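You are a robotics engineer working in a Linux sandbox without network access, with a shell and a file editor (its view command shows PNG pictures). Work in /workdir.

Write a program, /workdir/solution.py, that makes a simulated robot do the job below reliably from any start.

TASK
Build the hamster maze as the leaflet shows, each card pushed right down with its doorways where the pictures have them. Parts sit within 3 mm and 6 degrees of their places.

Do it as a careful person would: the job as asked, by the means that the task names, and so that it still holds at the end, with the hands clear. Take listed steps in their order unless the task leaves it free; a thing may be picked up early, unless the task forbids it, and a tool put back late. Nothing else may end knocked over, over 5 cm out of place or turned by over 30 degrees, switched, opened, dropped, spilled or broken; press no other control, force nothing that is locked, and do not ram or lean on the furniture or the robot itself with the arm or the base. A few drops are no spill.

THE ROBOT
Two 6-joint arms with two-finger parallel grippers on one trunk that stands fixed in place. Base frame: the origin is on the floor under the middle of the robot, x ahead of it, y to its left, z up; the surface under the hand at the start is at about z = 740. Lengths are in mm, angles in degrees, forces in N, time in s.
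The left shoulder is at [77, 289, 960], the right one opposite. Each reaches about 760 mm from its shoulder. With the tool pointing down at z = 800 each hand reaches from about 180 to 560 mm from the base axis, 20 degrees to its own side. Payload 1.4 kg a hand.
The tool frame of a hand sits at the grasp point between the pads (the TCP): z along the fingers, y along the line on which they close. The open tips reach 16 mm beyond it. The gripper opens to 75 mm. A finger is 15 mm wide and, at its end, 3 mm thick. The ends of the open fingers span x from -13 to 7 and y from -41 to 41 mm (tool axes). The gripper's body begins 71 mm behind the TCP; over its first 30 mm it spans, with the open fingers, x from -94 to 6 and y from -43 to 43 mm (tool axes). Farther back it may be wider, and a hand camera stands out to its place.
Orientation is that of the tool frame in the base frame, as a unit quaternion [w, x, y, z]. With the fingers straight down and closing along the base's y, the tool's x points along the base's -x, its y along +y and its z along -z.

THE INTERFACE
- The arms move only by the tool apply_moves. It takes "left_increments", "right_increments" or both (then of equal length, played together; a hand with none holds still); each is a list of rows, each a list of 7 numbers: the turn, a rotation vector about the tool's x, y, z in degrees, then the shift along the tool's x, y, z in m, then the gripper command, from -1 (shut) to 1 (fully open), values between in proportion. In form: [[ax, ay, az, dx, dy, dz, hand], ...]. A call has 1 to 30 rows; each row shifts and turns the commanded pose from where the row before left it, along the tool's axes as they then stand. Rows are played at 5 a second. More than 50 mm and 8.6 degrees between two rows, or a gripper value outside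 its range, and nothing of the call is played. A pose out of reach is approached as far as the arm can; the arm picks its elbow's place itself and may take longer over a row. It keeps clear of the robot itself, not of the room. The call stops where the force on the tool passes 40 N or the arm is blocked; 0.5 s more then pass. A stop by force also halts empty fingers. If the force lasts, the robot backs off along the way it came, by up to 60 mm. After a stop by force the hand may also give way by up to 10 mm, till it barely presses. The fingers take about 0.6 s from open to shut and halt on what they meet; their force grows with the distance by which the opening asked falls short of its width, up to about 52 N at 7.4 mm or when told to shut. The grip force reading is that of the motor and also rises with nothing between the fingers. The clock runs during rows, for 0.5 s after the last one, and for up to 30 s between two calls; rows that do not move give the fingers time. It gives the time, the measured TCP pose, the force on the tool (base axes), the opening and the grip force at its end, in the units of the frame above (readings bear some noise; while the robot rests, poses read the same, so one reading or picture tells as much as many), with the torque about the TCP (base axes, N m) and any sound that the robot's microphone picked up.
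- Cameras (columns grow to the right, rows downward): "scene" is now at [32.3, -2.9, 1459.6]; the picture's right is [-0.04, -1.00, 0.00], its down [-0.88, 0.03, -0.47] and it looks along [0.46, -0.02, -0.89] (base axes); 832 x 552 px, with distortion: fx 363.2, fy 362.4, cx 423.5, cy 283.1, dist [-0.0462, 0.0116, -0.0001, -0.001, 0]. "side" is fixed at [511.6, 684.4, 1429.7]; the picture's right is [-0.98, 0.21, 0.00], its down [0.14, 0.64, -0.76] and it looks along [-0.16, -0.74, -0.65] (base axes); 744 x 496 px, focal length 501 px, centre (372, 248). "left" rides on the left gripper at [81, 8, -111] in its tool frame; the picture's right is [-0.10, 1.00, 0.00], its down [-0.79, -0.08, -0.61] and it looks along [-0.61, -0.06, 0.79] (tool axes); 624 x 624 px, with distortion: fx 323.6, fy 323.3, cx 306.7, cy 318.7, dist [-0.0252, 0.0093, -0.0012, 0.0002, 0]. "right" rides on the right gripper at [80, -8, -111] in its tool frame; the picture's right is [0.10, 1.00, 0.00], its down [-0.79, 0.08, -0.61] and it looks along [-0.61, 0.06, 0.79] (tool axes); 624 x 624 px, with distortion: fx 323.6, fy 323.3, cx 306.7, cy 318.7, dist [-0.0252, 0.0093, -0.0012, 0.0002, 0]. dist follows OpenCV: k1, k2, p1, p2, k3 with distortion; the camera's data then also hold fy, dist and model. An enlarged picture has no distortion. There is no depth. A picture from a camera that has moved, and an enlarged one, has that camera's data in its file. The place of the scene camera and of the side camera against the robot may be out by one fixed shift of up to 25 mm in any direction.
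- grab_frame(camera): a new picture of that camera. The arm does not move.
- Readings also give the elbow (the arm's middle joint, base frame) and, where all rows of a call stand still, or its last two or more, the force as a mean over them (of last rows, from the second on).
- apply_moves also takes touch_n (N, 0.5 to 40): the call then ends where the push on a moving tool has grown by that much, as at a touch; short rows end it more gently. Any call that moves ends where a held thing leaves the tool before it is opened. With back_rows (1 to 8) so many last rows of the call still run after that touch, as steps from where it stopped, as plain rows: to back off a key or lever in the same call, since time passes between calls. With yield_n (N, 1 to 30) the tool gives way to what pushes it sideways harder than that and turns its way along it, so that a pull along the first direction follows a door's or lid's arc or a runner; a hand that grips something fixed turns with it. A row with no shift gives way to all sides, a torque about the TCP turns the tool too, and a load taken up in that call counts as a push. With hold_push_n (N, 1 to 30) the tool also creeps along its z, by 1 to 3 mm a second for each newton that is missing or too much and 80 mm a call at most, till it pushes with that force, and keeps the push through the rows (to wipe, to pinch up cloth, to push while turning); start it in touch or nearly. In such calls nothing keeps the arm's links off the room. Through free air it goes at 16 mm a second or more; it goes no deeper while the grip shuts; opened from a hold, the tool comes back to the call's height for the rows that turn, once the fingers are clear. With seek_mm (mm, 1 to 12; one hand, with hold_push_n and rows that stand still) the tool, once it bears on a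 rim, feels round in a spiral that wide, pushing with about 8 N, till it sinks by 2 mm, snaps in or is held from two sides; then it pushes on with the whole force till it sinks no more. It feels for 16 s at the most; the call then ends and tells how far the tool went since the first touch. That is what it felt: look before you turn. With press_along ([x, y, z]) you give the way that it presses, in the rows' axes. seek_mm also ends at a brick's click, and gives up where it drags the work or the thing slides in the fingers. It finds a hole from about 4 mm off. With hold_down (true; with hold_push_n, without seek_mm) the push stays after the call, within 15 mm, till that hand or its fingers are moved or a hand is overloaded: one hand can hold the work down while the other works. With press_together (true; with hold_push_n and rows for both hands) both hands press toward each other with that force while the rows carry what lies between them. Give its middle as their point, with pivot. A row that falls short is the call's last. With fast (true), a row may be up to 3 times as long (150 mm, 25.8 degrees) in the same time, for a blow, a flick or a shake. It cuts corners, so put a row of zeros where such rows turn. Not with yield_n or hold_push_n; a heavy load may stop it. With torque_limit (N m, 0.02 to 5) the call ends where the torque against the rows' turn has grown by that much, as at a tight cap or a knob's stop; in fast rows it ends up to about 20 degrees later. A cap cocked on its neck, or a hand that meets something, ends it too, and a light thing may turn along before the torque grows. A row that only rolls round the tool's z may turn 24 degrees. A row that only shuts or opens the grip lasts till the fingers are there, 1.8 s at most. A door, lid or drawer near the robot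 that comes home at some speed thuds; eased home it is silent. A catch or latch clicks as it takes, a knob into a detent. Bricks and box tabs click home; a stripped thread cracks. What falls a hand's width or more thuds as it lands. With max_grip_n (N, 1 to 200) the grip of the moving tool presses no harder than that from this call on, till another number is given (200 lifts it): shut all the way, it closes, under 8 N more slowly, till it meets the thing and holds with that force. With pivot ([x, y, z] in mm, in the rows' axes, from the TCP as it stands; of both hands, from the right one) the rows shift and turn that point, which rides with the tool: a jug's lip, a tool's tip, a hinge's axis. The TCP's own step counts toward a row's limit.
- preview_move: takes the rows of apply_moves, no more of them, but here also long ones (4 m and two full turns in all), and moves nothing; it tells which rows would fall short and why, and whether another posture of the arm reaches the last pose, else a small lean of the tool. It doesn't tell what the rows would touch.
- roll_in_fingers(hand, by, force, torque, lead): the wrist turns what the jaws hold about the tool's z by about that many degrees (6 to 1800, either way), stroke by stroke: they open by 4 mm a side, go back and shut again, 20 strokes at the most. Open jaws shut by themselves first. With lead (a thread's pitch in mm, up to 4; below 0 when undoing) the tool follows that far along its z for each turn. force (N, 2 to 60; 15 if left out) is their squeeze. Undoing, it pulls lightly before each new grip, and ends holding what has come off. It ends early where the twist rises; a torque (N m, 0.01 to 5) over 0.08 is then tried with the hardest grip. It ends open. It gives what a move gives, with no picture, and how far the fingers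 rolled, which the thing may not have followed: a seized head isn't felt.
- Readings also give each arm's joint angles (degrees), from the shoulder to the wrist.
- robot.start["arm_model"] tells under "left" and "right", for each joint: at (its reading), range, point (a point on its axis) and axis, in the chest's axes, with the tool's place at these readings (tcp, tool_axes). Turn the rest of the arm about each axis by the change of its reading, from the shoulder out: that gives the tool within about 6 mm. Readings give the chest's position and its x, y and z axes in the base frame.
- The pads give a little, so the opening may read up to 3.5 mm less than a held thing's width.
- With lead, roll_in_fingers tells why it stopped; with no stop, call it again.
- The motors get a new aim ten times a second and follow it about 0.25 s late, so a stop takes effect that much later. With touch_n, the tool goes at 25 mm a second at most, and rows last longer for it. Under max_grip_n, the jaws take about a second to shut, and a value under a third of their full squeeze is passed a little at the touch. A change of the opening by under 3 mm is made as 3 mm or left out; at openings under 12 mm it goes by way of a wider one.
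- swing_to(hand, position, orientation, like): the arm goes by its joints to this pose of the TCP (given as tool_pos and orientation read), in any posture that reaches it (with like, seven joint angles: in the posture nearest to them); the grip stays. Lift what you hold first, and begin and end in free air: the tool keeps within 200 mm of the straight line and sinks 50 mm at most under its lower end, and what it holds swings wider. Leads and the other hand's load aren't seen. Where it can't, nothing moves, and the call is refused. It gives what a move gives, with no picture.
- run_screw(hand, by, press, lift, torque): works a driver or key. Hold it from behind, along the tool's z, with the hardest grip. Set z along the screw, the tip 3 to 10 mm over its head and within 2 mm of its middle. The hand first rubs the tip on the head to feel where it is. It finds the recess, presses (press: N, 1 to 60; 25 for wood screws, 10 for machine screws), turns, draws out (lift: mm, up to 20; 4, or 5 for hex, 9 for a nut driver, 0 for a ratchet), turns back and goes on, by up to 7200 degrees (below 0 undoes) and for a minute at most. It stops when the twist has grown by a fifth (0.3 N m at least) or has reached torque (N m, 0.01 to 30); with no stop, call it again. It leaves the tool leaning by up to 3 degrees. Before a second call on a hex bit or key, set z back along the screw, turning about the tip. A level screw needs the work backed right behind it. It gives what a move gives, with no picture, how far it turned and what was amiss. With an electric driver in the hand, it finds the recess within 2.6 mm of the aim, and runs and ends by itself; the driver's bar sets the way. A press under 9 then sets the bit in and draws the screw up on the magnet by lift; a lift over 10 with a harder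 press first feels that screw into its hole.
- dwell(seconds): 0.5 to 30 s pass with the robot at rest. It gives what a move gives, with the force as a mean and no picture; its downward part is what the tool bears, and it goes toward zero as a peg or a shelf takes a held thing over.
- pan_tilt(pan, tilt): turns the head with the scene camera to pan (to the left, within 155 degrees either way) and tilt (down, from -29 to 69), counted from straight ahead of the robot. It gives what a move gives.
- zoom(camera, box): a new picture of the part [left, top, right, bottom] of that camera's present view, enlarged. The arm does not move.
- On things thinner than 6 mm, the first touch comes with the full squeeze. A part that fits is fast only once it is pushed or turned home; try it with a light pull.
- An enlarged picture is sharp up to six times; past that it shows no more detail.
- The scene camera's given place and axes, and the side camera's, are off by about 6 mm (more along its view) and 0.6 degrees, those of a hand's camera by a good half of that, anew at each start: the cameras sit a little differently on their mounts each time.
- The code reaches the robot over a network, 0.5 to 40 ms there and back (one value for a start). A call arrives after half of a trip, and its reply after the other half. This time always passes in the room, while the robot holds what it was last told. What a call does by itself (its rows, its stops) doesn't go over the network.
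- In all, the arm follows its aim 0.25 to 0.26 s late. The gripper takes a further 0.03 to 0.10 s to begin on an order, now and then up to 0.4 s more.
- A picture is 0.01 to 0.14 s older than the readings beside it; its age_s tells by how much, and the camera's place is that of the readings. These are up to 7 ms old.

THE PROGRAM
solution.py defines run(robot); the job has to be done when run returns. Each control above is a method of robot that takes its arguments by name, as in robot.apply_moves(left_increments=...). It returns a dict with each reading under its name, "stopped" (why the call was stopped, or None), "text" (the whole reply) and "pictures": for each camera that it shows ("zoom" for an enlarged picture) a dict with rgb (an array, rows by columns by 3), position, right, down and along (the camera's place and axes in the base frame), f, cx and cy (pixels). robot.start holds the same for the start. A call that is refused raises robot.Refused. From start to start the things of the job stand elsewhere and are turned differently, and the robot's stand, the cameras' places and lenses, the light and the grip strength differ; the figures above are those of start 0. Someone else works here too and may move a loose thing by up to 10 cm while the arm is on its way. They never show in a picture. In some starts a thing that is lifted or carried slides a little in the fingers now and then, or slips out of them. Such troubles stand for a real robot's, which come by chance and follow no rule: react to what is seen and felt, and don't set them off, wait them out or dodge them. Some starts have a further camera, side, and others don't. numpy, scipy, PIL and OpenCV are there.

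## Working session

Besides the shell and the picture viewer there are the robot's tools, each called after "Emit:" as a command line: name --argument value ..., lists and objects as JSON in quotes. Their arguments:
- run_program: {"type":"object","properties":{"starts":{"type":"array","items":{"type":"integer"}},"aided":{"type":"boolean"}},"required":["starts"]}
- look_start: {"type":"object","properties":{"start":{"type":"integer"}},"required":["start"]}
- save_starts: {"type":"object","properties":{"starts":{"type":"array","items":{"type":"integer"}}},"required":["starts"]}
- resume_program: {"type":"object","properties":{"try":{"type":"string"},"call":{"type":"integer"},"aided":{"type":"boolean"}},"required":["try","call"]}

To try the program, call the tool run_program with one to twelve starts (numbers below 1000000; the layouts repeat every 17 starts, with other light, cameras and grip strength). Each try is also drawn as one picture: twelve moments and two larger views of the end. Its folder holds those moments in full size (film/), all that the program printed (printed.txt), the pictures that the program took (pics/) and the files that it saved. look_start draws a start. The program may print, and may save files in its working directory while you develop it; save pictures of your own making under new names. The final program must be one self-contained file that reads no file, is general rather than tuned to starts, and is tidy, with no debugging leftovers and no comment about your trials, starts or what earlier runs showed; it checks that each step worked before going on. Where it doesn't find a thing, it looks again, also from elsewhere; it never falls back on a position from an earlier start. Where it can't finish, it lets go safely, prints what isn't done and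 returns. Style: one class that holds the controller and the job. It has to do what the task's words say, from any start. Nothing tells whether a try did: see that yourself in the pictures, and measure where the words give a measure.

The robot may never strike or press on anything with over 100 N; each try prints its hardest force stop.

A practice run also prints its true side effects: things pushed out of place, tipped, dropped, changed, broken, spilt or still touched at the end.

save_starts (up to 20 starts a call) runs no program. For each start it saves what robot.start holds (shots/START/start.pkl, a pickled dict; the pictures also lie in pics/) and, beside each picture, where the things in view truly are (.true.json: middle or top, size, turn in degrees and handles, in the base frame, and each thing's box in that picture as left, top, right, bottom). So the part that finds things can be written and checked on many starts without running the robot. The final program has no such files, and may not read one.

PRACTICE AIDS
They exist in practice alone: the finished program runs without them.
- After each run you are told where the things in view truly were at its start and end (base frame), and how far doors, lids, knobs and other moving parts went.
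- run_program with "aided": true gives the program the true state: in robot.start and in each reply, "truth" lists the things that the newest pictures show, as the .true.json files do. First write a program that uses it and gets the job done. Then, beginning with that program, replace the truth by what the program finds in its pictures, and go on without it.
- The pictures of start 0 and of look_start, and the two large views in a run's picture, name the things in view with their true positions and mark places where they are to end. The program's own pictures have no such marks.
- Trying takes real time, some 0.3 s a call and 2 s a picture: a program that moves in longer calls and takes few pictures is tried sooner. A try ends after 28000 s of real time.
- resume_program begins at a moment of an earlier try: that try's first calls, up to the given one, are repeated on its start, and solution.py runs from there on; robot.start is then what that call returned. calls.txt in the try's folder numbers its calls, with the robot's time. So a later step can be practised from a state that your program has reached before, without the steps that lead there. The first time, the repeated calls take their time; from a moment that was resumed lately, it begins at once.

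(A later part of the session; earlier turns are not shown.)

```bash
cd /workdir; cat src/g_see.py
```

```text
    # ------------------------------------------------------------ seeing

    def picture(self, camera, box=None):
        if box is None:
            return make_view(self.robot.grab_frame(camera=camera)["pictures"][camera])
        return make_view(self.robot.zoom(camera=camera, box=[int(edge) for edge in box])["pictures"]["zoom"])

    def enlarged(self, camera, view, point, span):
        """An enlarged picture of so many mm of a view round a point."""
        whole = np.array(view.rgb.shape[1::-1])
        half = whole / 2 * np.clip(span * scale_at(view, point) / whole[1], 1 / 6, 1)
        centre = np.clip(project(view, point), half, whole - half)
        closer = self.picture(camera, np.round([*centre - half, *centre + half]))
        closer.camera, closer.screen = view.camera @ inv(view.given) @ closer.camera, view.screen
        return closer

    def robot_shape(self, without=None):
        """The arms, hands and platform in the kit's frame."""
        bodies = [moved(self.arms[0].base, shape([PLATFORM]))]
        for arm in self.arms:
            if arm is not without:
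                true = arm.joints + joint_errors(arm, arm.joints, arm.errors)
                bodies += [moved(arm_mount(arm, arm.errors), arm_shape(arm.hand, true)), moved(tool_at(arm), hand_shape(arm.width))]
        return joined(bodies)

    def loads(self):
        return joined([moved(tool_at(arm) @ arm.hold, arm.held.shape) for arm in self.arms if arm.held])

    def find_mount(self, arm):
        """Where the hand's camera sits, from the outline of the open fingers in its pictures."""
        self.set_grip(arm, 75)
        start = self.robot.start
        given = inv(reading_pose(start, arm.hand)) @ make_view(start["pictures"][arm.hand]).camera
        views = [self.picture(arm.hand), make_view(start["pictures"][arm.hand])]
        for view in views:
            view.camera = np.eye(4)
        outline = moved(inv(given), finger_outline(arm.width))
        fit = max((fit_edges(views, outline, shift(z=depth), [2, 2, 5, 0.3, 0.3, 0.3], [14, 10, 7, 5, 3, 2, 2])
                   for depth in (0, -6, 6)), key=lambda fit: fit.share)
        self.log("mount", arm.hand, fit.share, fit.step)  #D
        arm.mount = given @ inv(fit.pose)

    def find_kit(self):
        """Find the board and the leaflet with the head's camera."""
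        for arm in self.arms:
            arm.base = np.eye(4)
        kit = joined([self.maze, self.board] + [moved(part.pose, part.shape) for part in self.parts if not part.loose])
        for pan, tilt in ((3, 58), (20, 52), (-15, 52), (3, 68), (45, 50), (-45, 50)):
            self.robot.pan_tilt(pan=pan, tilt=tilt)
            self.robot.dwell(seconds=0.5)
            view = self.picture("scene")
            view.screen = self.robot_shape()
            fit = max((fit_edges([view], kit, shift(z=z) @ start, [20, 20, 15, 1, 1, 2], [12, 8, 6, 4, 3, 2, 2])
                       for z in (0, 15) for start in board_poses(view, 757)), key=lambda fit: fit.share)
            self.log("kit", fit.share, fit.pose[:3, 3], turn_vector(fit.pose))  #D
            if fit.share > 0.6 and fit.count > 300:
                break
        else:
            raise self.Setback("the kit is not to be seen")
        level = pose(fit.pose[:3, 3]) @ spin(2, heading(fit.pose))
        for arm in self.arms:
            arm.base = inv(level)
        self.head_error = level @ inv(fit.pose)
        view.camera, view.screen = inv(fit.pose) @ view.camera, joined([self.robot_shape(), kit])
        trials = [shift(x, y, TABLE) @ spin(2, angle)
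                  for x in range(150, 300, 8) for y in range(-200, 201, 8) for angle in range(-18, 19, 3)]
        leaflet = search(view, leaflet_shape(), shift(200, 0, TABLE), trials, np.array([8, 8, 0.3, 0.1, 0.1, 2]), 4, enough=0.85)
        self.log("leaflet", leaflet.share, leaflet.pose[:3, 3], heading(leaflet.pose))  #D
        stands = [leaflet.pose] if leaflet.share > 0.55 else [shift(165, y, TABLE) for y in (-200, 200)]
        self.room = solid(joined([moved(frame, leaflet_shape()) for frame in stands] + [moved(inv(level), shape([PLATFORM]))]))

    def overview(self, pan, tilt):
        """A picture from the head, with the camera's place corrected by the kit's edges."""
        self.robot.pan_tilt(pan=pan, tilt=tilt)
        self.robot.dwell(seconds=0.5)
        view = self.picture("scene")
        view.camera, view.screen = self.arms[0].base @ self.head_error @ view.given, joined([self.robot_shape(), self.loads()])
        fit = fit_edges([view], self.landmarks(), np.eye(4), [6, 6, 6, 0.7, 0.7, 0.7], [6, 4, 3, 2, 2])
        self.log("overview", fit.share, fit.step)  #D
        if fit.share > 0.6:
            view.camera = inv(fit.pose) @ view.camera
        return view

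    def look(self, arm):
        """A picture from a hand, with the camera's place corrected by the kit's edges; the arm's model learns from it."""
        doubt = np.sqrt(np.diag(foresee(arm)))
        tool, view = tool_at(arm), self.picture(arm.hand)
        view.camera = tool @ arm.mount
        view.screen = joined([moved(tool, hand_shape(arm.width)), self.robot_shape(arm), self.loads()])
        fit = fit_kit(view, self.landmarks(), tool[:3, 3], doubt)
        found = inv(fit.pose) @ tool
        self.log("look", arm.hand, round(fit.share, 2), int(fit.count), gap(tool, found), fit.doubt[[0, 1, 2, 5]])  #D
        if fit.share > 0.5 and fit.count > 80:
            learn(arm, found, np.repeat([0.1 + 2 * fit.doubt[:3].max(), 0.03 + 2 * fit.doubt[3:].max()], 3))
            view.camera = found @ arm.mount
        view.tool = view.camera @ inv(arm.mount)
        self.keep(arm, view)  #D
        return view

    def look_at(self, arm, part):
        """A hand's picture of a part, with all else as its screen."""
        view = self.look(arm)
        view.screen = joined([moved(view.tool, hand_shape(arm.width)), self.scenery(part)])
        return view

    def landmarks(self):
        """What a camera steers by: all that stands still, with the edges of what stands exactly."""
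        return joined([self.maze, self.board, self.room] + [
            moved(part.pose, solid(part.shape) if part.loose or part.done else part.shape)
            for part in self.parts if part.pose is not None])

    def survey(self):
        """Give a first pose to the loose parts that have none, from enlarged pictures of the head."""
        missing = [part for part in self.parts if part.loose and part.pose is None]
        scores = {part.name: 0.5 for part in missing}
        for arm in self.arms:
            self.park(arm)
        for pan, tilt in ((3, 58), (35, 55), (-30, 55)):
            view = self.overview(pan, tilt)
            for y, x in itertools.product((260, -260), (-110, 130)):
                if min(scores.values()) > 0.8:
                    return
                tile = self.enlarged("scene", view, (x, y, 0), 370)
                for part in missing:
                    scenery = self.scenery(part)
                    tile.screen = joined([self.robot_shape(), scenery])
                    for point in sightings(tile, part, self.things(part), (-260, -520), (270, 520), 5):
                        if scores[part.name] < 0.8 and all(size((point - other)[:2]) > 20 for other in self.ruled_out):
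                            for fit in locate(tile, part, point, relief_of(scenery))[:1]:
                                self.log("sighting", part.name, point, fit.score, apply(fit.pose, part.middle))  #D
                                if fit.score > scores[part.name]:
                                    part.pose, scores[part.name] = fit.pose, fit.score

    def viewpoint(self, part, avoid):
        """The arm and the tool pose that show a loose part best, from another side than the poses to avoid."""
        point, scenery = apply(part.pose, part.middle), self.scenery(part)
        tools = np.array([pose(point) @ spin(2, yaw) @ spin(1, lean) @ DOWN @ shift(z=-far)
                          for yaw in range(0, 360, 20) for lean in (-45, -30, -15, 0, 15) for far in (80, 120)])
        tools = tools[headroom(relief_of(scenery), carried(tools, hand_points(75)), 15).min(1) > 15]
        options = [(np.inf, None, None)]
        for arm in self.arms:
            for tool, joints, leeway in zip(tools, *joints_for(arm, tools)):
                if leeway > 10:
                    camera = tool @ arm.mount
                    cost = 12 * hidden(camera[:3, 3], apply(part.pose, part.core), scenery).mean() + size(camera[:3, 3] - point) / 40
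                    cost += 4 * unit(camera[:3, 3]) @ camera[:3, 2] + 40 / leeway + abs(joints[5]) / 60 + 3 * tool[2, 2]
                    options.append((cost + sum(6 * max(0, tool[:3, 0] @ other[:3, 0]) for other in avoid), arm, tool))
        return min(options, key=lambda option: option[0])[1:]

    def examine(self, arm, part):
        """An enlarged picture of a loose part at or near its last place, and the poses that it may have there."""
        view, point = self.look_at(arm, part), apply(part.pose, part.middle)
        spots = sightings(view, part, self.things(part), np.round(point[:2] - 120), np.round(point[:2] + 120), 3)
        for spot in [point] + sorted((spot for spot in spots if size(spot - point) > 12), key=lambda spot: size(spot - point)):
            closer = self.enlarged(arm.hand, view, spot, part.span)
            fits = locate(closer, part, spot, relief_of(self.scenery(part)))
            self.log("examine", part.name, spot, *[x for fit in fits[:1] for x in (fit.share, int(fit.count), fit.cover, apply(fit.pose, part.middle), fit.pose[:3, 2])], [(round(float(f.score), 2), round(float(np.degrees(np.arccos(f.pose[2, 2].clip(-1, 1)))))) for f in fits])  #D
            if fits and fits[0].score > 0.6 and fits[0].cover > 0.2:
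                return closer, fits
        return view, []

    def study(self, part):
        """Look at a loose part from side after side, until one pose fits clearly best; tells whether it is there."""
        tried, views = [], []
        for attempt in range(3):
            arm, tool = self.viewpoint(part, tried)
            if not arm or attempt == 2 and not views:
                break
            tried.append(tool)
            self.approach(arm, tool, 0)
            self.set_grip(arm, 75)
            view, fits = self.examine(arm, part)
            if fits:
                scores = np.array([fit.score + sum(refine(other, part, fit.pose, 1.5).score for other in views) for fit in fits])
                views.append(view)
                part.pose = fits[scores.argmax()].pose
                self.log("study", scores)  #D
                if (scores > scores.max() - 0.12).sum() == 1:
                    break
        return bool(views)

    def find(self, part):
        """Make sure of where a loose part lies and how."""
        for _ in range(4):
            if part.pose is None:
                self.survey()
            if part.pose is None:
                break
            if self.study(part):
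                part.known, self.ruled_out = True, []
                return
            self.ruled_out.append(apply(part.pose, part.middle))
            part.pose = None
        raise self.Setback("the " + part.name + " is not to be found")

    def follow(self, arm, part):
        """Look again at a part that is about to be taken, and correct its pose."""
        view = self.look_at(arm, part)
        if part.loose:
            closer = self.enlarged(arm.hand, view, apply(part.pose, part.middle), part.span)
            fit = polish(closer, part, refine(closer, part, part.pose, 2))
            part.known = fit.share > 0.55 or fit.share > 0.35 and fit.cover > 0.3
            self.log("follow", round(fit.share, 2), int(fit.count), round(fit.cover, 2), gap(part.pose, fit.pose)[[0, 1, 5]])  #D
            if not part.known:
                raise self.Setback("the " + part.name + " is not where it was")
            part.pose = wary(closer, part.pose, fit.pose, part.middle)
        else:
            fit = fit_edges([view], part.shape, part.pose, [1, 0.5, 0.2, 2, 0.1, 0.2], (6, 4, 3, 2, 2), part.middle)
            self.log("standing", round(fit.share, 2), int(fit.count), fit.step, fit.doubt)  #D

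    def find_hold(self, arm, part, grasp):
        """The pose in the tool's frame of a part that has just been gripped and still stands."""
        view = self.look_at(arm, part)
        if not part.loose:
            fit = fit_edges([view], part.shape, part.pose, [1, 0.5, 0.2, 2, 0.1, 0.5], (6, 4, 3, 2, 2), part.middle)
            self.log("gripped", round(fit.share, 2), int(fit.count), fit.step, gap(grasp, inv(fit.pose) @ view.tool))  #D
            return inv(grasp @ nudge(gap(grasp, inv(fit.pose) @ view.tool) * [1, 0, 1, 0, 1, 0]))
        before = inv(view.tool) @ part.pose
        squared = inv(grasp @ nudge(gap(grasp, inv(before)) * [1, 0, 1, 0, 1, 0]))
        middle = apply(squared, part.middle)
        centred = pose(middle - apply(before, part.middle)) @ before
        closer, fits = self.enlarged(arm.hand, view, apply(view.tool, middle), part.span * 0.9), []
        for hold in (squared, blend(squared, centred, 0.5), centred):
            start = pose(apply(view.tool, middle))
            body = moved(inv(start) @ view.tool @ hold, part.shape)
            fits.append(fit_edges([closer], body, start, [1.5, 1.5, 0.4, 3, 3, 4], reaches_at(scale_at(closer, start[:3, 3]), 2.5)))
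            fits[-1].hold = inv(view.tool) @ wary(closer, start, fits[-1].pose, np.zeros(3)) @ inv(start) @ view.tool @ hold
            self.log("gripped", round(fits[-1].share, 2), int(fits[-1].count), fits[-1].step, fits[-1].doubt, gap(inv(squared), inv(fits[-1].hold)))  #D
        return max(fits, key=lambda fit: fit.share).hold

    def lookout(self, arm, point):
        """Bring a free hand to where its camera sees a point from the hand's own side; tells whether it could."""
        side, relief = SIDES[arm.hand], relief_of(self.scenery())
        y = side * max(side * apply(arm.base, (0, 300 * side, 0))[1], side * point[1] + 320)
        for back, z in itertools.product((60, 140, 220, 0), (280, 330)):
            eye = np.array([point[0] - back, y, z])
            sight = unit(point - eye)
            aimed = spin(2, np.degrees(np.arctan2(sight[1], sight[0]))) @ spin(1, np.degrees(np.arcsin(-sight[2])) - 40)
            tool = pose(eye) @ aimed @ DOWN @ pose(-arm.mount[:3, 3])
            joints, leeway = joints_for(arm, tool)
            if leeway > 10 and headroom(relief, apply(tool, hand_points(arm.width)), 15).min() > 20:
                if size(joints - arm.joints) > 8:
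                    self.travel(arm, joints)
                return True
        return False

    def side_view(self, arm):
        """An enlarged picture of the part in a hand: from the head, or from the other hand if it faces that way."""
        part, frame, other = arm.held, tool_at(arm) @ arm.hold, self.other(arm)
        point = apply(frame, part.middle)
        if not part.loose and abs(frame[1, 1]) > 0.7 and self.lookout(other, point):
            camera, view, robot = other.hand, self.look(other), self.robot_shape(other)
            robot = joined([robot, moved(view.tool, hand_shape(other.width))])
        else:
            camera, view, robot = "scene", self.overview(3, 58), self.robot_shape()
        closer = self.enlarged(camera, view, point, 90 + 2 * part.feet.max())
        fit = fit_edges([closer], self.landmarks(), np.eye(4), [1.5] * 3 + [0.2] * 3, reaches_at(scale_at(closer, point), 3), point)
        self.log("side view", camera, round(fit.share, 2), int(fit.count), fit.step, fit.doubt[:3])  #D
        closer.camera, closer.screen = inv(fit.pose) @ closer.camera, joined([robot, self.scenery()])
        self.keep_side(closer)  #D
        return closer

    def watch(self, arm, closely=False):
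        """Look at the kit and at the part in the hand, which may have slid down or turned; gives the part's pose.

        The hand's own camera sees that part end on, and so shows only a gross slide; closely adds a view from the side.
        """
        part = arm.held
        views = [self.look_at(arm, part)] + ([self.side_view(arm)] if closely else [])
        tool = views[0].tool
        hanging = tool @ spin(1, np.degrees(np.arctan2(-tool[2, 0], -tool[2, 2])))
        body = moved(inv(hanging) @ tool @ arm.hold, part.shape)
        firm = [1, 0.3, 1, 0.5, 1, 0.5] if closely else [0.05, 0.3, 0.05, 0.4, 0.05, 0.4]
        still = fit_edges(views, body, hanging, firm, (5, 4, 3, 2, 2))
        starts = [(0, 0)] + list(itertools.product((-3, 3, 10), (-6, 0, 6))) * bool(closely and still.share < 0.8)
        slid = max((fit_edges(views, body, hanging @ shift(z=z) @ spin(1, pitch), [0.3 if part.loose else 3, 0.3, 4, 0.4, 6, 0.4],
                              (14, 10, 6, 4, 3, 2, 2)) for z, pitch in starts), key=lambda fit: fit.share)
        apart = np.abs(np.subtract(*(project(views[-1], apply(fit.pose, body.points)) for fit in (slid, still)))).max()
        has_slid = slid.share > still.share + (0.05 if closely else 0.15) and apart > 2.5 and slid.count > 25
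        self.log("closely" if closely else "held", round(still.share, 2), int(still.count), still.step, "slid", round(slid.share, 2), int(slid.count), gap(hanging, slid.pose)[[0, 2, 4]], apart, "SLID" if has_slid else "")  #D
        if has_slid or still.share > 0.5 and (closely or not part.loose):
            arm.hold = inv(tool) @ (slid if has_slid else still).pose @ inv(hanging) @ tool @ arm.hold
        self.truth(arm, tool)  #D
        return tool @ arm.hold
```

```bash
cd /workdir; cat src/h_job.py src/y_run.py; cat dev/full.py dev/cards.py dev/lim3.py dev/exp1.py; cat L S
```

```text
    # ------------------------------------------------------------ handling

    def pick(self, part):
        """Take a part up; gives the arm that holds it."""
        if not part.known:
            self.find(part)
        relief = relief_of(self.scenery(part))
        move = best_pick(self.arms, part, relief)
        if move.cost == np.inf:
            raise self.Setback("no hand can bring the " + part.name + " to its place")
        arm, grasp, width = move.arm, move.grasp.tool @ skewed(move.skew), move.grasp.width
        part.pose = part.pose @ move.twin
        gape = widest_gape(relief, part.pose @ grasp, width, least_gape(move.skew))
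        self.log("PICK", part.name, arm.hand, round(move.cost, 1), "width", width, "gape", gape, move.skew, (part.pose @ grasp)[:3, 2], (part.pose @ grasp)[:3, 3])  #D
        self.set_grip(arm, width + gape)
        self.approach(arm, part.pose @ grasp, 45)
        self.follow(arm, part)
        self.descend(arm, shift(z=24) @ part.pose @ grasp, ROUGHLY)
        self.follow(arm, part)
        self.descend(arm, part.pose @ grasp, np.array([2, 0.4 + gape / 20, 4, 1.5, 2, 1.5]), 4)
        self.follow(arm, part)
        self.settle(arm, part.pose @ grasp, pose(FINGERTIP), np.array([1.2, 1.5 if part.loose else 0.7, 1, 1.2, 2, 1]))
        self.log("at grasp", gap(part.pose @ grasp @ pose(FINGERTIP), tool_at(arm) @ pose(FINGERTIP)))  #D
        self.set_grip(arm, 0, max_grip_n=part.squeeze)
        self.log("width", arm.width)  #D
        if not max(1.5, width - 4.5) < arm.width < width + gape - 1.5:
            part.known = not part.loose
            self.set_grip(arm, width + gape)
            raise self.Setback("the fingers have missed the " + part.name)
        arm.hold = self.find_hold(arm, part, move.grasp.tool @ shift(move.skew[2]))
        arm.held, arm.held_width, part.pose = part, arm.width, None
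        self.rise(arm, 35)
        self.watch(arm)
        return arm

    def rise(self, arm, height):
        self.stroke(arm, shift(z=height) @ tool_at(arm), free=False)

    def release(self, arm, rest):
        """Let go of the part in a hand, which then has the given pose, and draw the hand up."""
        part, arm.held = arm.held, None
        self.play(arm, [arm.joints], free=False)
        gape = widest_gape(relief_of(self.scenery(part)), tool_at(arm), arm.width, max(5, 12.5 - arm.width))
        self.set_grip(arm, arm.width + gape)
        part.pose = rest
        self.rise(arm, 45)

    def set_down(self, arm, place):
        """Put a loose part down on its way."""
        part = arm.held
        self.approach(arm, place.pose @ inv(arm.hold), 45)
        self.watch(arm)
        self.descend(arm, shift(z=12) @ place.pose @ inv(arm.hold), ROUGHLY)
        self.watch(arm)
        for depth in (2, 5, 8):
            self.stroke(arm, shift(z=-depth) @ place.pose @ inv(arm.hold), 3, free=False)
            self.log("set down", gap(place.pose, tool_at(arm) @ arm.hold), (tool_at(arm) @ arm.hold)[2, 3] - place.pose[2, 3])  #D
            if (tool_at(arm) @ arm.hold)[2, 3] < place.pose[2, 3] + 1:
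                break
        self.release(arm, place.rest)
        part.known = False

    def misses(self, part, frame, goal):
        """How far each foot is from its goal, in the goal's axes."""
        return apply(inv(goal) @ frame, part.feet) - part.feet

    def line_up(self, arm, goal, height):
        """Bring the part in a hand to a height over a pose, as exactly as its seat demands."""
        part = arm.held
        allowed = np.array([*part.slack * 0.45, 3, 1, 0.7, np.degrees(0.45 * part.slack[1] / max(20, part.feet[:, 0].max()))])
        self.descend(arm, shift(z=height + 3) @ goal @ inv(arm.hold), ROUGHLY, 3)
        for _ in range(3):
            miss = self.misses(part, self.watch(arm), goal)
            self.log("hover", miss[[0, 3]].ravel())  #D
            if (np.abs(miss[:, :2]) < 0.7 * part.slack).all():
                break
            self.settle(arm, shift(z=height) @ goal @ inv(arm.hold), arm.hold, allowed)

    def sink(self, arm, hold, goal, rim=0.0, entry=np.zeros(3)):
        """Bring what has a pose in the tool's frame down to a goal, in short steps; gives the height at which it stops."""
        def way(z):
            return pose(entry * np.interp(z - rim, [-25, -8, -3], [0, -1.2, 1])) @ shift(z=z) @ goal @ inv(hold)

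        height, stalls = (tool_at(arm) @ hold)[2, 3] - goal[2, 3], 0
        while stalls < 2 and height > 0.5:
            path = joints_for(arm, np.array([way(z) for z in np.linspace(height, max(height - 6.5, -4), 5)[1:]]))[0]
            self.play(arm, path, free=False, insist=0.6)
            before, height = height, (tool_at(arm) @ hold)[2, 3] - goal[2, 3]
            stalls = stalls + 1 if before - height < 2 else 0
            self.log("down", gap(goal, tool_at(arm) @ hold))  #D
        return height

    def insert(self, arm, goal, rim):
        """Put the part in a hand into a seat and let go of it; tells whether it went in."""
        part = arm.held
        self.approach(arm, goal @ inv(arm.hold), max(45, rim + 20))
        self.watch(arm, closely=True)
        for aside in ((0, 0), (0, 0), (0, 0), (1, 0), (-1, 0), (0, 0.5), (0, -0.5)):
            aim = goal @ shift(*part.slack * aside)
            self.line_up(arm, pose(part.entry) @ aim, rim + 4)
            down = self.sink(arm, arm.hold, aim, rim, part.entry) < 1
            if down or self.misses(part, self.watch(arm, closely=True), goal)[:, 2].max() < 0.8 * rim - 1:
                self.log("IN", part.name, down)  #D
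                self.release(arm, goal)
                return True
            self.log("CAUGHT", self.misses(part, tool_at(arm) @ arm.hold, goal)[[0, 3]].ravel())  #D
            self.stroke(arm, shift(z=rim + 12) @ goal @ inv(arm.hold), 4, free=False)
        return False

    def put_back(self, arm):
        """Free a hand of a part that will not go in, to take it anew."""
        part = arm.held
        if part.loose:
            self.set_down(arm, best_place(self.arms, arm, relief_of(self.scenery(part)), False))
        elif not self.insert(arm, part.home, RACK_TOP):
            raise self.Setback("the " + part.name + " will not go back into its rack")

    def press(self, part):
        """Push a card down in its seat with shut fingers, where it stands highest; gives how high it then feels."""
        relief, (half, _, top) = relief_of(self.scenery(part)), 2 * part.shape.halves[0] * [0.5, 1, 1]
        spot = np.clip(30 * part.pose[2, 0], -0.6, 0.6) * half
        pushes = top_grasps(top, spot + np.linspace(-0.3, 0.3, 7) * half, (0,))
        costs = np.array([grasp_costs(arm, relief, part.pose, pushes, -3, 15) for arm in self.arms])
        a, k = least(costs + [abs(push.tool[0, 2]) * 4 + abs(apply(push.tool, FINGERTIP)[0] - spot) / 15 for push in pushes])
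        if costs[a, k] == np.inf:
            raise self.Setback("no hand can push the " + part.name + " down")
        arm, tool = self.arms[a], part.pose @ pushes[k].tool
        self.set_grip(arm, 0, max_grip_n=15)
        self.approach(arm, tool, 25)
        self.look(arm)
        self.descend(arm, shift(z=8) @ tool, ROUGHLY)
        self.look(arm)
        self.settle(arm, shift(z=8) @ tool, pose(FINGERTIP), np.array([3, 0.5, 3, 2, 3, 3]))
        tips = pose(FINGERTIP) @ pose(rotation=tool[:3, :3].T @ part.goal[:3, :3])
        floor = shift(z=part.goal[2, 3] + top - 4 - (tool @ tips)[2, 3]) @ tool @ tips
        for aside in (0, 3, -3):
            high = self.sink(arm, tips, floor @ shift(aside)) - 2.5
            self.log("pressed", high)  #D
            if high < 1.5:
                break
        self.rise(arm, 40)
        return high

    def inspect(self, part):
        """Look across a card or the flag in its seat, and correct its pose; gives the doubt about its height."""
        arm, tool = self.viewpoint(part, [part.goal, part.goal @ spin(2, 180)])
        self.approach(arm, tool, 0)
        view = self.look_at(arm, part)
        fit = max((fit_edges([view], part.shape, shift(z=z) @ part.goal, part.seating, (6, 4, 3, 2, 2), part.middle)
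                   for z in (0, 5, 10, 16, 22, 28, 35, 42)), key=lambda fit: fit.share - fit.pose[2, 3] / 200)
        self.log("inspect", arm.hand, round(fit.share, 2), int(fit.count), gap(part.goal, fit.pose), fit.doubt)  #D
        part.pose = fit.pose
        if fit.share < 0.5:
            part.known = False
            raise self.Setback("the " + part.name + " is not in its seat")
        return fit.doubt[2]

    def check(self, part):
        """Look at a part that has been let go in its seat, and push a card down that stands high."""
        if part.loose:
            part.known = False
            self.find(part)
            miss = min(np.abs(self.misses(part, part.pose @ twin, part.goal)).max() for twin in part.twins)
            part.done = miss < 2.8 and part.pose[2, 2] > 0.995
            self.log("placed", part.done, miss)  #D
            return
        doubt = self.inspect(part)
        part.done = self.misses(part, part.pose, part.goal)[:, 2].max() < (2.5 if part.name == "flag" else 1.5 - doubt)
        for _ in range(3):
            if not part.done and part.name != "flag":
                felt = self.press(part)
                doubt = self.inspect(part)
                part.done = felt < 1.5 and self.misses(part, part.pose, part.goal)[:, 2].max() < 1.5 + 2 * doubt
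        self.log("placed", part.done)  #D
        part.pose = part.goal if part.done else part.pose

    def advance(self, part):
        """Bring a part to its goal, or a move nearer to it."""
        arm = next((arm for arm in self.arms if arm.held is part), None) or self.pick(part)
        place = best_place(self.arms, arm, relief_of(self.scenery(part)), True)
        self.log("PLACE", round(place.cost, 1), place.pose[:3, 3], place.pose[:3, 2], place.rest is None)  #D
        if place.rest is not None:
            self.set_down(arm, place)
        elif self.insert(arm, place.pose, part.rim):
            self.check(part)
        else:
            self.put_back(arm)
            raise self.Setback("the " + part.name + " has not gone into its seat")

    def recover(self):
        for arm in self.arms:
            if arm.held and arm.width < arm.held_width - 2:
                arm.held.pose, arm.held.known, arm.held = tool_at(arm) @ arm.hold, False, None
            if tool_at(arm)[2, 3] < 100:
                self.rise(arm, 45)

    def do_step(self, parts):
        """Work on the parts of one of the leaflet's steps, each in turn, until all are in place."""
        while not all(part.done for part in parts):
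            waiting = [arm.held for arm in self.arms if arm.held] or [part for part in parts if not part.done]
            part = max(waiting, key=lambda part: min(part.patience, PATIENCE - 5))
            if part.patience <= 0:
                raise self.Setback("the " + part.name + " will not go to its place")
            part.patience -= 1
            try:
                self.advance(part)
            except self.Setback as setback:
                self.log("SETBACK", setback)  #D
                self.setback()  #D
                part.patience -= 1
                self.recover()

    def build(self):
        for arm in self.arms:
            self.play(arm, list(np.linspace(arm.joints, POISED, 14)[1:]))
            self.find_mount(arm)
        self.find_kit()
        for arm in self.arms:
            self.look(arm)
        self.survey()
        steps = [self.parts[:3]] + [[part] for part in self.parts[3:]]
        steps = [steps[k] for k in self.STEPS]  #D
        for parts in steps:
            self.do_step(parts)
        for arm in self.arms:
            self.park(arm)


def run(robot):
    MazeBuilder(robot).build()
MazeBuilder.MAXT=2400
MazeBuilder.STEPS=range(1,9);MazeBuilder.MAXT=2400
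MazeBuilder.STEPS=range(1);MazeBuilder.MAXT=2400
def _build(self):
    arm=self.arms[1];out=[]
    def q(r): return inverse('right',reading_pose(r,'right'))[0]
    for base in (np.array([10.,35,52,70,95,20]),np.array([10.,5,100,70,95,20])):
        self.play(arm, list(np.linspace(arm.joints, base, 20)[1:]))
        a0=base.copy();r,_=self.send(arm,[a0]*5)
        for j,amp in((1,2.2),(2,1.8),(3,2.2)):
            for n,still in((1,0),(1,0),(1,0),(1,0),(5,0),(5,0),(5,0),(5,0),(14,2),(14,2),(14,2),(14,2)):
                amp=-amp;a=a0.copy();a[j]+=amp
                r,_=self.send(arm,list(np.linspace(arm.aim,a,n+1)[1:])+[a]*still);q1=q(r)
                o=''
                if amp>0: r,_=self.send(arm,[a]*4);o=(q(r)-q1)[1:4]
                self.log(j,n,'aim',(a-a0)[1:4],'at',(q1-a0)[1:4],'later',o)
MazeBuilder.build=_build
#!/bin/bash
# usage: ./L start  -> log of the newest run of that start
d=$(ls -d /workdir/runs/*_start$1 | tail -1); sed 's/array//g; s/np.float64//g; s/  */ /g; s/\[ /[/g; s/ \]/]/g' $d/log.txt
#!/bin/bash
# short log
./L $1 | grep -v "route\|look \|sighting\|mount\|overview\|leaflet\| kit \|gripped\|SHORT" | sed 's/the force on the tool passed its limit at//; s/(the readings are.*//' | cut -c1-${2:-170}
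```

```bash
cd /workdir; cat src/c_vision.py
```

```text
# ---------------------------------------------------------------- pictures


def make_view(picture):
    """A picture with its lens; camera is the camera's pose, and screen what stands in its way."""
    left, _, right = np.linalg.svd(np.transpose([picture["right"], picture["down"], picture["along"]]))
    rgb = np.asarray(picture["rgb"], np.float32)
    camera = pose(picture["position"], left @ right)
    return Bag(rgb=rgb, smooth=cv2.GaussianBlur(rgb, (0, 0), 0.7), camera=camera, given=camera,
               focal=np.array([picture["f"], picture.get("fy", picture["f"])]), screen=shape(), maps={},
               centre=np.array([picture["cx"], picture["cy"]]) - 0.5, lens=np.array(picture.get("dist", [0] * 5), float))


def pixels(view, local):
    """Pixels of points given in the camera's axes."""
    depth = np.maximum(local[..., 2], 1e-3)
    x, y = np.clip(local[..., 0] / depth, -2, 2), np.clip(local[..., 1] / depth, -2, 2)
    k1, k2, p1, p2, k3 = view.lens
    r = x * x + y * y
    gain = 1 + r * (k1 + r * (k2 + r * k3))
    bent = [x * gain + 2 * p1 * x * y + p2 * (r + 2 * x * x), y * gain + p1 * (r + 2 * y * y) + 2 * p2 * x * y]
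    return np.stack(bent, -1) * view.focal + view.centre


def project(view, points):
    return pixels(view, apply(inv(view.camera), points))


def rays(view, spots):
    matrix = np.array([[view.focal[0], 0, view.centre[0]], [0, view.focal[1], view.centre[1]], [0, 0, 1]])
    flat = cv2.undistortPoints(np.reshape(spots, (-1, 1, 2)).astype(float), matrix, view.lens)[:, 0]
    return unit(np.c_[flat, np.ones(len(flat))] @ view.camera[:3, :3].T)


def on_level(view, spots, z):
    """Where the rays through pixels meet a level plane."""
    eye, along = view.camera[:3, 3], rays(view, spots)
    return eye + along * ((z - eye[2]) / np.minimum(along[:, 2], -1e-3))[:, None]


def within(view, spots, margin=4):
    return ((spots > margin) & (spots < np.array(view.rgb.shape[1::-1]) - 1 - margin)).all(-1)


def sample(image, spots):
    """Values of an image between its pixels."""
    flat = spots.reshape(-1, 2).astype(np.float32)
    padded = np.resize(flat, (len(flat) // 1024 + 1, 1024, 2))
    values = cv2.remap(image, padded, None, cv2.INTER_LINEAR, borderMode=cv2.BORDER_REPLICATE)
    return values.reshape(-1, *image.shape[2:])[:len(flat)].reshape(spots.shape[:-1] + image.shape[2:])


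def in_sight(view, body, frame, limit=1500):
    """Edge samples of a shape at a pose that the view shows: points and runs in the shape's frame."""
    eye = apply(inv(frame), view.camera[:3, 3])
    sight = unit(body.points - eye)
    across = np.cross(body.runs, sight)
    points = body.points + unit(across) * body.radii[:, None]
    chosen = np.nonzero(within(view, project(view, apply(frame, points))) & (np.linalg.norm(across, axis=1) > 0.2))[0]
    chosen = chosen[~hidden(view.camera[:3, 3], apply(frame, points[chosen]), view.screen, 0)]
    chosen = chosen[~hidden(eye, points[chosen], body)]
    if len(chosen) > limit:
        chosen = chosen[np.linspace(0, len(chosen) - 1, limit).astype(int)]
    return points[chosen], body.runs[chosen]


def traces(view, frame, points, runs):
    """Pixels of edge samples, and the normals of their edges in the picture."""
    spots = project(view, apply(frame, points))
    along = unit(project(view, apply(frame, points + runs * 0.5)) - spots)
    return spots, along[:, ::-1] * [1, -1]


def find_steps(view, spots, normals, reach):
    """Offsets along the normals to the likeliest step in colour, and how clear each is (0 to 1)."""
    offsets = np.arange(-np.ceil(reach) - 2, np.ceil(reach) + 2.1, 0.5 if reach < 5 else 1)
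    step = offsets[1] - offsets[0]
    grid = (spots[:, None, None] + normals[:, None, None] * offsets[:, None, None]
            + (normals[:, ::-1] * [1, -1])[:, None, None] * np.arange(-2, 3)[:, None])
    profile = sample(view.smooth, grid).mean(2)
    span = round(1 / step)
    change = profile[:, 2 * span:] - profile[:, :-2 * span]
    level = (profile[:, 2 * span:] + profile[:, :-2 * span]).mean(2) / 2
    strength = np.linalg.norm(change, axis=2) / np.sqrt(level + 15)
    offsets = offsets[span + 1:-span - 1]
    before, here, after = strength[:, :-2], strength[:, 1:-1], strength[:, 2:]
    peaks = (here > before) & (here >= after) & (np.abs(offsets) <= reach)
    clear = peaks * np.clip((here - 0.5) / 2.5, 0, 1)
    best = np.argmax(clear * here**0.3 * np.exp(-(offsets / reach)**2), 1)
    rows = np.arange(len(spots))
    before, here, after = before[rows, best], here[rows, best], after[rows, best]
    fine = np.clip((before - after) / (2 * (before + after - 2 * here) - 1e-9), -0.5, 0.5)
    return offsets[best] + fine * step, clear[rows, best]


def fit_edges(views, body, start, spread, reaches, pivot=(0, 0, 0), limit=1500):
    """Fit a shape's pose to the edges in pictures.

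    spread is the doubt about the starting pose (three shifts, three turns about the pivot, in the shape's
    axes), and reaches are the search widths in pixels, round by round. Gives the pose, the share and
    number of edge samples that were found in place, and the doubt that is left.
    """
    anchor, step = start @ pose(pivot), np.zeros(6)
    prior = np.diag(1 / np.square(spread))
    frame, seen, last = start, [], np.full(6, np.inf)
    for reach in reaches:
        if np.abs(step - last).max() > 1:
            seen, last = [in_sight(view, body, frame, limit) for view in views], step.copy()
        slopes, misses, weights = [np.zeros((0, 6))], [np.zeros(0)], [np.zeros(0)]
        trials = [anchor @ nudge(step + 0.01 * axis) @ inv(pose(pivot)) for axis in np.eye(6)]
        for view, (points, runs) in zip(views, seen):
            if len(points):
                spots, normals = traces(view, frame, points, runs)
                offsets, clear = find_steps(view, spots, normals, reach)
                moves = np.array([project(view, apply(trial, points)) - spots for trial in trials])
                slopes.append(np.einsum("knj,nj->nk", moves, normals) / 0.01)
                misses.append(offsets)
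                weights.append(clear)
        slopes, misses, weights = np.vstack(slopes), np.concatenate(misses), np.concatenate(weights)
        change, scale = np.zeros(6), max(0.5, reach / 4)
        for width in (3 * scale, 2 * scale, scale, scale):
            trust = weights / (1 + ((misses - slopes @ change) / width)**2)**2 / (2 * scale)**2
            normal = slopes.T @ (slopes * trust[:, None]) + prior
            change = np.linalg.solve(normal, slopes.T @ (trust * misses) - prior @ step)
        step = step + change
        frame = anchor @ nudge(step) @ inv(pose(pivot))
    found = np.minimum(1, 2 * weights) * (np.abs(misses - slopes @ change) < reaches[-1] / 2)
    return Bag(pose=frame, share=found.sum() / max(1, len(found)), count=found.sum(), step=step,
               doubt=np.sqrt(np.diag(np.linalg.inv(normal))))


def edge_maps(view, width):
    """For six directions of the normal, how near each pixel lies to such an edge (1 on it)."""
    if width in view.maps:
        return view.maps[width]
    dx, dy = (cv2.Sobel(view.smooth, cv2.CV_32F, *order) / 4 for order in ((1, 0), (0, 1)))
    xx, xy, yy = (cv2.blur((a * b).sum(2), (5, 5)) for a, b in ((dx, dx), (dx, dy), (dy, dy)))
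    direction = np.arctan2(2 * xy, xx - yy) / 2
    strong = np.hypot(2 * xy, xx - yy) / (view.smooth.mean(2) + 15) > 4
    maps = []
    for k in range(6):
        aligned = np.cos(2 * (direction - k * np.pi / 6)) > 0.6
        distance = cv2.distanceTransform((~(strong & aligned)).astype(np.uint8), cv2.DIST_L2, 3)
        maps.append(np.exp(-(np.minimum(distance, 50) / width)**2))
    view.maps[width] = np.array(maps)
    return view.maps[width]


def edge_scores(view, body, start, trials, width):
    """How well a shape's edges meet the picture's at each of many poses near a start (0 to 1)."""
    points, runs = in_sight(view, body, start, 350)
    if len(points) < 10:
        return np.zeros(len(trials))
    normals = traces(view, start, points, runs)[1]
    bins = np.round(np.arctan2(normals[:, 1], normals[:, 0]) / (np.pi / 6)).astype(int) % 6
    spots = pixels(view, carried(inv(view.camera) @ np.asarray(trials), points))
    inside = within(view, spots, 0)
    column, row = np.moveaxis(np.where(inside[..., None], np.round(spots), 0).astype(int), -1, 0)
    return np.where(inside, edge_maps(view, width)[bins, row, column], 0.3).mean(1)


def board_green(rgb):
    red, green, blue = np.moveaxis(rgb + 4, -1, 0)
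    return (green > 1.04 * red) & (green > 0.98 * blue) & (blue > 0.55 * green) & (green < 2 * red) & (green > 25)


def plan_view(view, mask, z, low, high, cell):
    """A mask as it falls on a level plane, between two corners; rows run along x and columns along y."""
    x, y = np.meshgrid(*(np.arange(a, b, cell) for a, b in zip(low, high)), indexing="ij")
    spots = project(view, np.stack([x, y, np.full(x.shape, z)], -1))
    return np.where(within(view, spots), sample(mask.astype(np.float32), spots), 0).astype(np.float32)


def board_poses(view, z):
    """Likely poses of the board in a picture, from its green around the maze."""
    cell, low = 6, (-100, -900)
    green = plan_view(view, board_green(view.smooth), z, low, (1100, 900), cell)
    x, y = np.meshgrid(np.arange(-330, 331, cell), np.arange(-480, 481, cell), indexing="ij")
    found = []
    for angle in range(-24, 25, 2):
        u, v = np.abs(np.moveaxis(apply(spin(2, -angle), np.stack([x, y, 0 * x], -1)), -1, 0)[:2])
        pattern = np.where((u < 150) & (v < 390), 1, -1.0 * ((u < 190) & (v < 430))) - 2 * ((u < 110) & (v < 120))
        _, score, _, (column, row) = cv2.minMaxLoc(cv2.matchTemplate(green, pattern.astype(np.float32), cv2.TM_CCORR))
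        found.append((-score, angle, low[0] + 330 + row * cell, low[1] + 480 + column * cell))
    return [shift(x, y, z) @ spin(2, angle) for _, angle, x, y in sorted(found)[:3]]


def search(view, body, start, trials, spread, width, pivot=(0, 0, 0), enough=0.75, count=4):
    """Fit a shape from the best few trial poses that differ; gives the best fit."""
    fits, tried = [], []
    for trial in np.asarray(trials)[np.argsort(-edge_scores(view, body, start, trials, width))]:
        if all(np.abs(gap(trial, other) / spread).max() > 0.5 for other in tried):
            tried.append(trial)
            fits.append(fit_edges([view], body, trial, spread, [2.5 * width, 1.5 * width, 5, 3, 2, 2], pivot, 800))
            if len(fits) == count or fits[-1].share > enough:
                break
    return max(fits, key=lambda fit: fit.share)


def fit_kit(view, kit, pivot, doubt):
    """The kit's pose in a hand's picture, given the doubt about the hand; a weak fit is tried again from round about."""
    spread = np.repeat([2 + 2 * doubt[:3].max(), 0.6 + 2 * doubt[3:].max()], 3)
    fits = [fit_edges([view], kit, np.eye(4), spread, [10, 6, 4, 3, 2, 2], pivot)]
    if fits[0].share < 0.78:
        span = np.clip(3 * doubt[3:].max(), 2.5, 8)
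        eye, turns = view.camera, np.linspace(-span, span, 13)
        trials = [eye @ nudge(np.array([0, 0, 0, *angles])) @ inv(eye) for angles in itertools.product(turns, turns, turns[::2])]
        fits.append(search(view, kit, np.eye(4), trials, np.maximum(spread, [8, 8, 8, 2, 2, 2]), 5, pivot, 0.78, 5))
    for step in np.vstack([np.eye(3), -np.eye(3)]) * 4:
        best = max(fits, key=lambda fit: fit.share)
        if best.share < 0.78:
            fits.append(fit_edges([view], kit, pose(step) @ best.pose, spread + 2, [6, 5, 4, 3, 2, 2], pivot))
    return max(fits, key=lambda fit: fit.share)


def scale_at(view, point):
    """Pixels to the mm at a point."""
    return view.focal[0] / max(40, apply(inv(view.camera), point)[2])


def reaches_at(scale, widest):
    """Search widths in pixels, round by round, from so many mm down."""
    return np.maximum(2, scale * np.geomspace(widest, 0.6, 6))


def wary(view, start, found, middle):
    """A found pose, less its shift from the start along a flat line of sight, which a picture tells poorly."""
    sight = unit(apply(start, middle) - view.camera[:3, 3])
    flat = unit(sight * [1, 1, 0])
    along = flat @ (apply(found, middle) - apply(start, middle))
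    return pose(-flat * along * np.interp(-sight[2], [0.25, 0.6], [1, 0])) @ found


def cup_purple(view):
    red, green, blue = np.moveaxis(view.smooth + 4, -1, 0)
    return ((red > 1.2 * green) & (blue > 1.15 * green) & (blue > 0.62 * red) & (red > 24)).astype(np.float32)


def hurdle_paint(view):
    """The hurdles' orange (2) and their white (1), which is bluer than what lies round it."""
    red, green, blue = np.moveaxis(view.smooth + 4, -1, 0)
    span = min(151, int(30 * scale_at(view, on_level(view, np.array(red.shape[::-1]) / 2, 0)[0])) | 1)
    around = cv2.morphologyEx(blue, cv2.MORPH_OPEN, np.ones((span, span), np.uint8))
    white = (blue > 1.25 * around) & (blue > 0.66 * red) & (red > 0.95 * green) & (blue > 60) & (green > 0.8 * blue)
    return np.maximum(white, 2 * ((red > 1.85 * green) & (green > 1.2 * blue) & (red > 50))).astype(np.float32)


def paint_map(view, part):
    if part.paint not in view.maps:
        view.maps[part.paint] = part.paint(view)
    return view.maps[part.paint]


def sightings(view, part, painted, low, high, count):
    """Points between two corners where the view shows the most of a part's paint that no known thing accounts for."""
    cell, level, eye = 2, 9, view.camera[:3, 3]
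    plan = cv2.morphologyEx(plan_view(view, paint_map(view, part), level, low, high, cell), cv2.MORPH_OPEN, np.ones((2, 2), np.uint8))
    cells = np.argwhere(plan > 0)
    points = np.c_[cells * cell + low, np.full(len(cells), level)]
    on_board, on_table = (eye + (points - eye) * (z - eye[2]) / (level - eye[2]) for z in (0, TABLE))
    on_label = (np.abs(on_board[:, :2] - [-136, 310]) < [13, 64]).all(1)
    plan[tuple(cells[on_label].T)] *= np.where(plan[tuple(cells[on_label].T)] > 1.2, 1, 0.15)
    plan[tuple(cells[hidden(eye, points, view.screen, 2) | hidden(eye, on_table, painted, 3)].T)] = 0
    density, found = cv2.GaussianBlur(plan, (0, 0), 9 / cell), []
    while len(found) < count and density.max() > 0.1:
        row, column = np.unravel_index(density.argmax(), density.shape)
        found.append(np.array([low[0] + row * cell, low[1] + column * cell, level]))
        cv2.circle(density, (int(column), int(row)), 26 // cell, 0, -1)
    return found


def paint_cover(view, part, points):
    """Share of some points that show a part's paint."""
    spots = project(view, points)
    return np.where(within(view, spots, 0), np.minimum(1, sample(paint_map(view, part), spots)), 0.3).mean(-1)


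def can_rest(part, frames, relief, give):
    """At which of some poses a part would stay: not sunk into anything, and borne all round its middle."""
    points = carried(frames, part.skin)
    result = headroom(relief, points, -3).min(1) > -give
    touching = headroom(relief, points[result], 3) < give
    around = np.array([spin(2, angle)[:3, 0] for angle in range(0, 360, 45)]).T
    spans = (points[result] - carried(frames[result], part.middle[None])) @ around
    result[result] = np.where(touching[..., None], spans, -9).max(1).min(1) > -1
    return result


def locate(view, part, point, relief):
    """The poses that a loose part seen about a point may have, best first, from all the ways in which it can rest."""
    spot, scale, trials = project(view, point), scale_at(view, point), []
    grid = np.array([shift(x, y) for x in range(-14, 15, 2) for y in range(-14, 15, 2)])
    for rest, level in itertools.product(part.rests, (TABLE, 0, FLOOR)):
        start = pose(on_level(view, spot, level - apply(rest, part.skin)[:, 2].min())[0]) @ rest
        borne = part.skin[apply(rest, part.skin)[:, 2].argmin()] if leaning(rest) else part.middle
        below = carried(grid @ start, borne[None])[:, 0] * [1, 1, 0] + [0, 0, level]
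        frames = (grid @ start)[(headroom(relief, below, 3) < 1) & (headroom(relief, below, -3) > -1)]
        frames = frames[can_rest(part, frames, relief, 2)] if len(frames) else frames
        if len(frames):
            scores = edge_scores(view, part.shape, start, frames, round(1 + 1.2 * scale))
            scores += 0.5 * paint_cover(view, part, carried(frames, part.core))
            trials.append((scores.max() - 0.1 * leaning(rest), frames[scores.argmax()]))
    trials = distinct(part, [Bag(score=score, pose=frame) for score, frame in trials], 9, 12)
    fits = [refine(view, part, trial.pose, 3) for trial in trials]
    fits += [] if part.pose is None else [refine(view, part, part.pose, 3)]
    flip = pose(part.middle) @ spin(0, 180) @ pose(-part.middle)
    fits += [refine(view, part, fit.pose @ flip, 2) for fit in distinct(part, fits, 6, 2)]
    fits = [polish(view, part, fit) for fit in distinct(part, fits, 6, 5)]
    for fit in fits:
        fit.score -= 0.2 * (not can_rest(part, fit.pose[None], relief, 2.5)[0]) + part.rarely_upturned * (fit.pose[2, 2] < -0.9)
    return distinct(part, fits, 6, 4)


def distinct(part, fits, apart, count):
    """The best few of some fits whose poses are so many mm apart."""
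    kept = []
    for fit in sorted(fits, key=lambda fit: -fit.score):
        if len(kept) < count and all(unlike(part, fit.pose, other.pose) > apart for other in kept):
            kept.append(fit)
    return kept


def leaning(frame):
    """Whether a pose has none of its axes upright."""
    return np.abs(frame[2, :3]).max() < np.cos(np.radians(6))


def unlike(part, frame, other):
    """The most by which a part's points differ between two poses, in mm."""
    return np.linalg.norm(carried(frame @ part.twins, part.skin) - apply(other, part.skin), axis=-1).max(1).min()


def refine(view, part, start, doubt):
    """Fit a loose part near a pose; one that lies flat stays so. The score also counts its paint."""
    middle = pose(apply(start, part.middle))
    body, scale = moved(inv(middle) @ start, part.shape), scale_at(view, middle[:3, 3])
    spread = np.array([1, 1, 1, 3, 3, 3] if leaning(start) else [1, 1, 0.1, 0.05, 0.05, 3]) * doubt
    fit = fit_edges([view], body, middle, spread, reaches_at(scale, 1.2 * doubt))
    core = apply(fit.pose @ inv(middle) @ start, part.core)
    core = core[~hidden(view.camera[:3, 3], core, view.screen)]
    fit.pose = middle @ nudge(fit.step * (1 if leaning(start) else [1, 1, 0, 0, 0, 1])) @ inv(middle) @ start
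    fit.cover = paint_cover(view, part, core) if len(core) else 0
    fit.score = fit.share * fit.count / (fit.count + 12) + 0.3 * fit.cover - 0.1 * leaning(fit.pose)
    return fit


def polish(view, part, fit):
    """Try a weak fit again from all round, as it may have caught on the wrong edges."""
    starts = [shift(*spin(2, angle)[:2, 0] * 2.5) @ fit.pose for angle in range(0, 360, 60) if fit.share < 0.75]
    return max([fit] + [refine(view, part, start, 1.5) for start in starts], key=lambda fit: fit.score)
```

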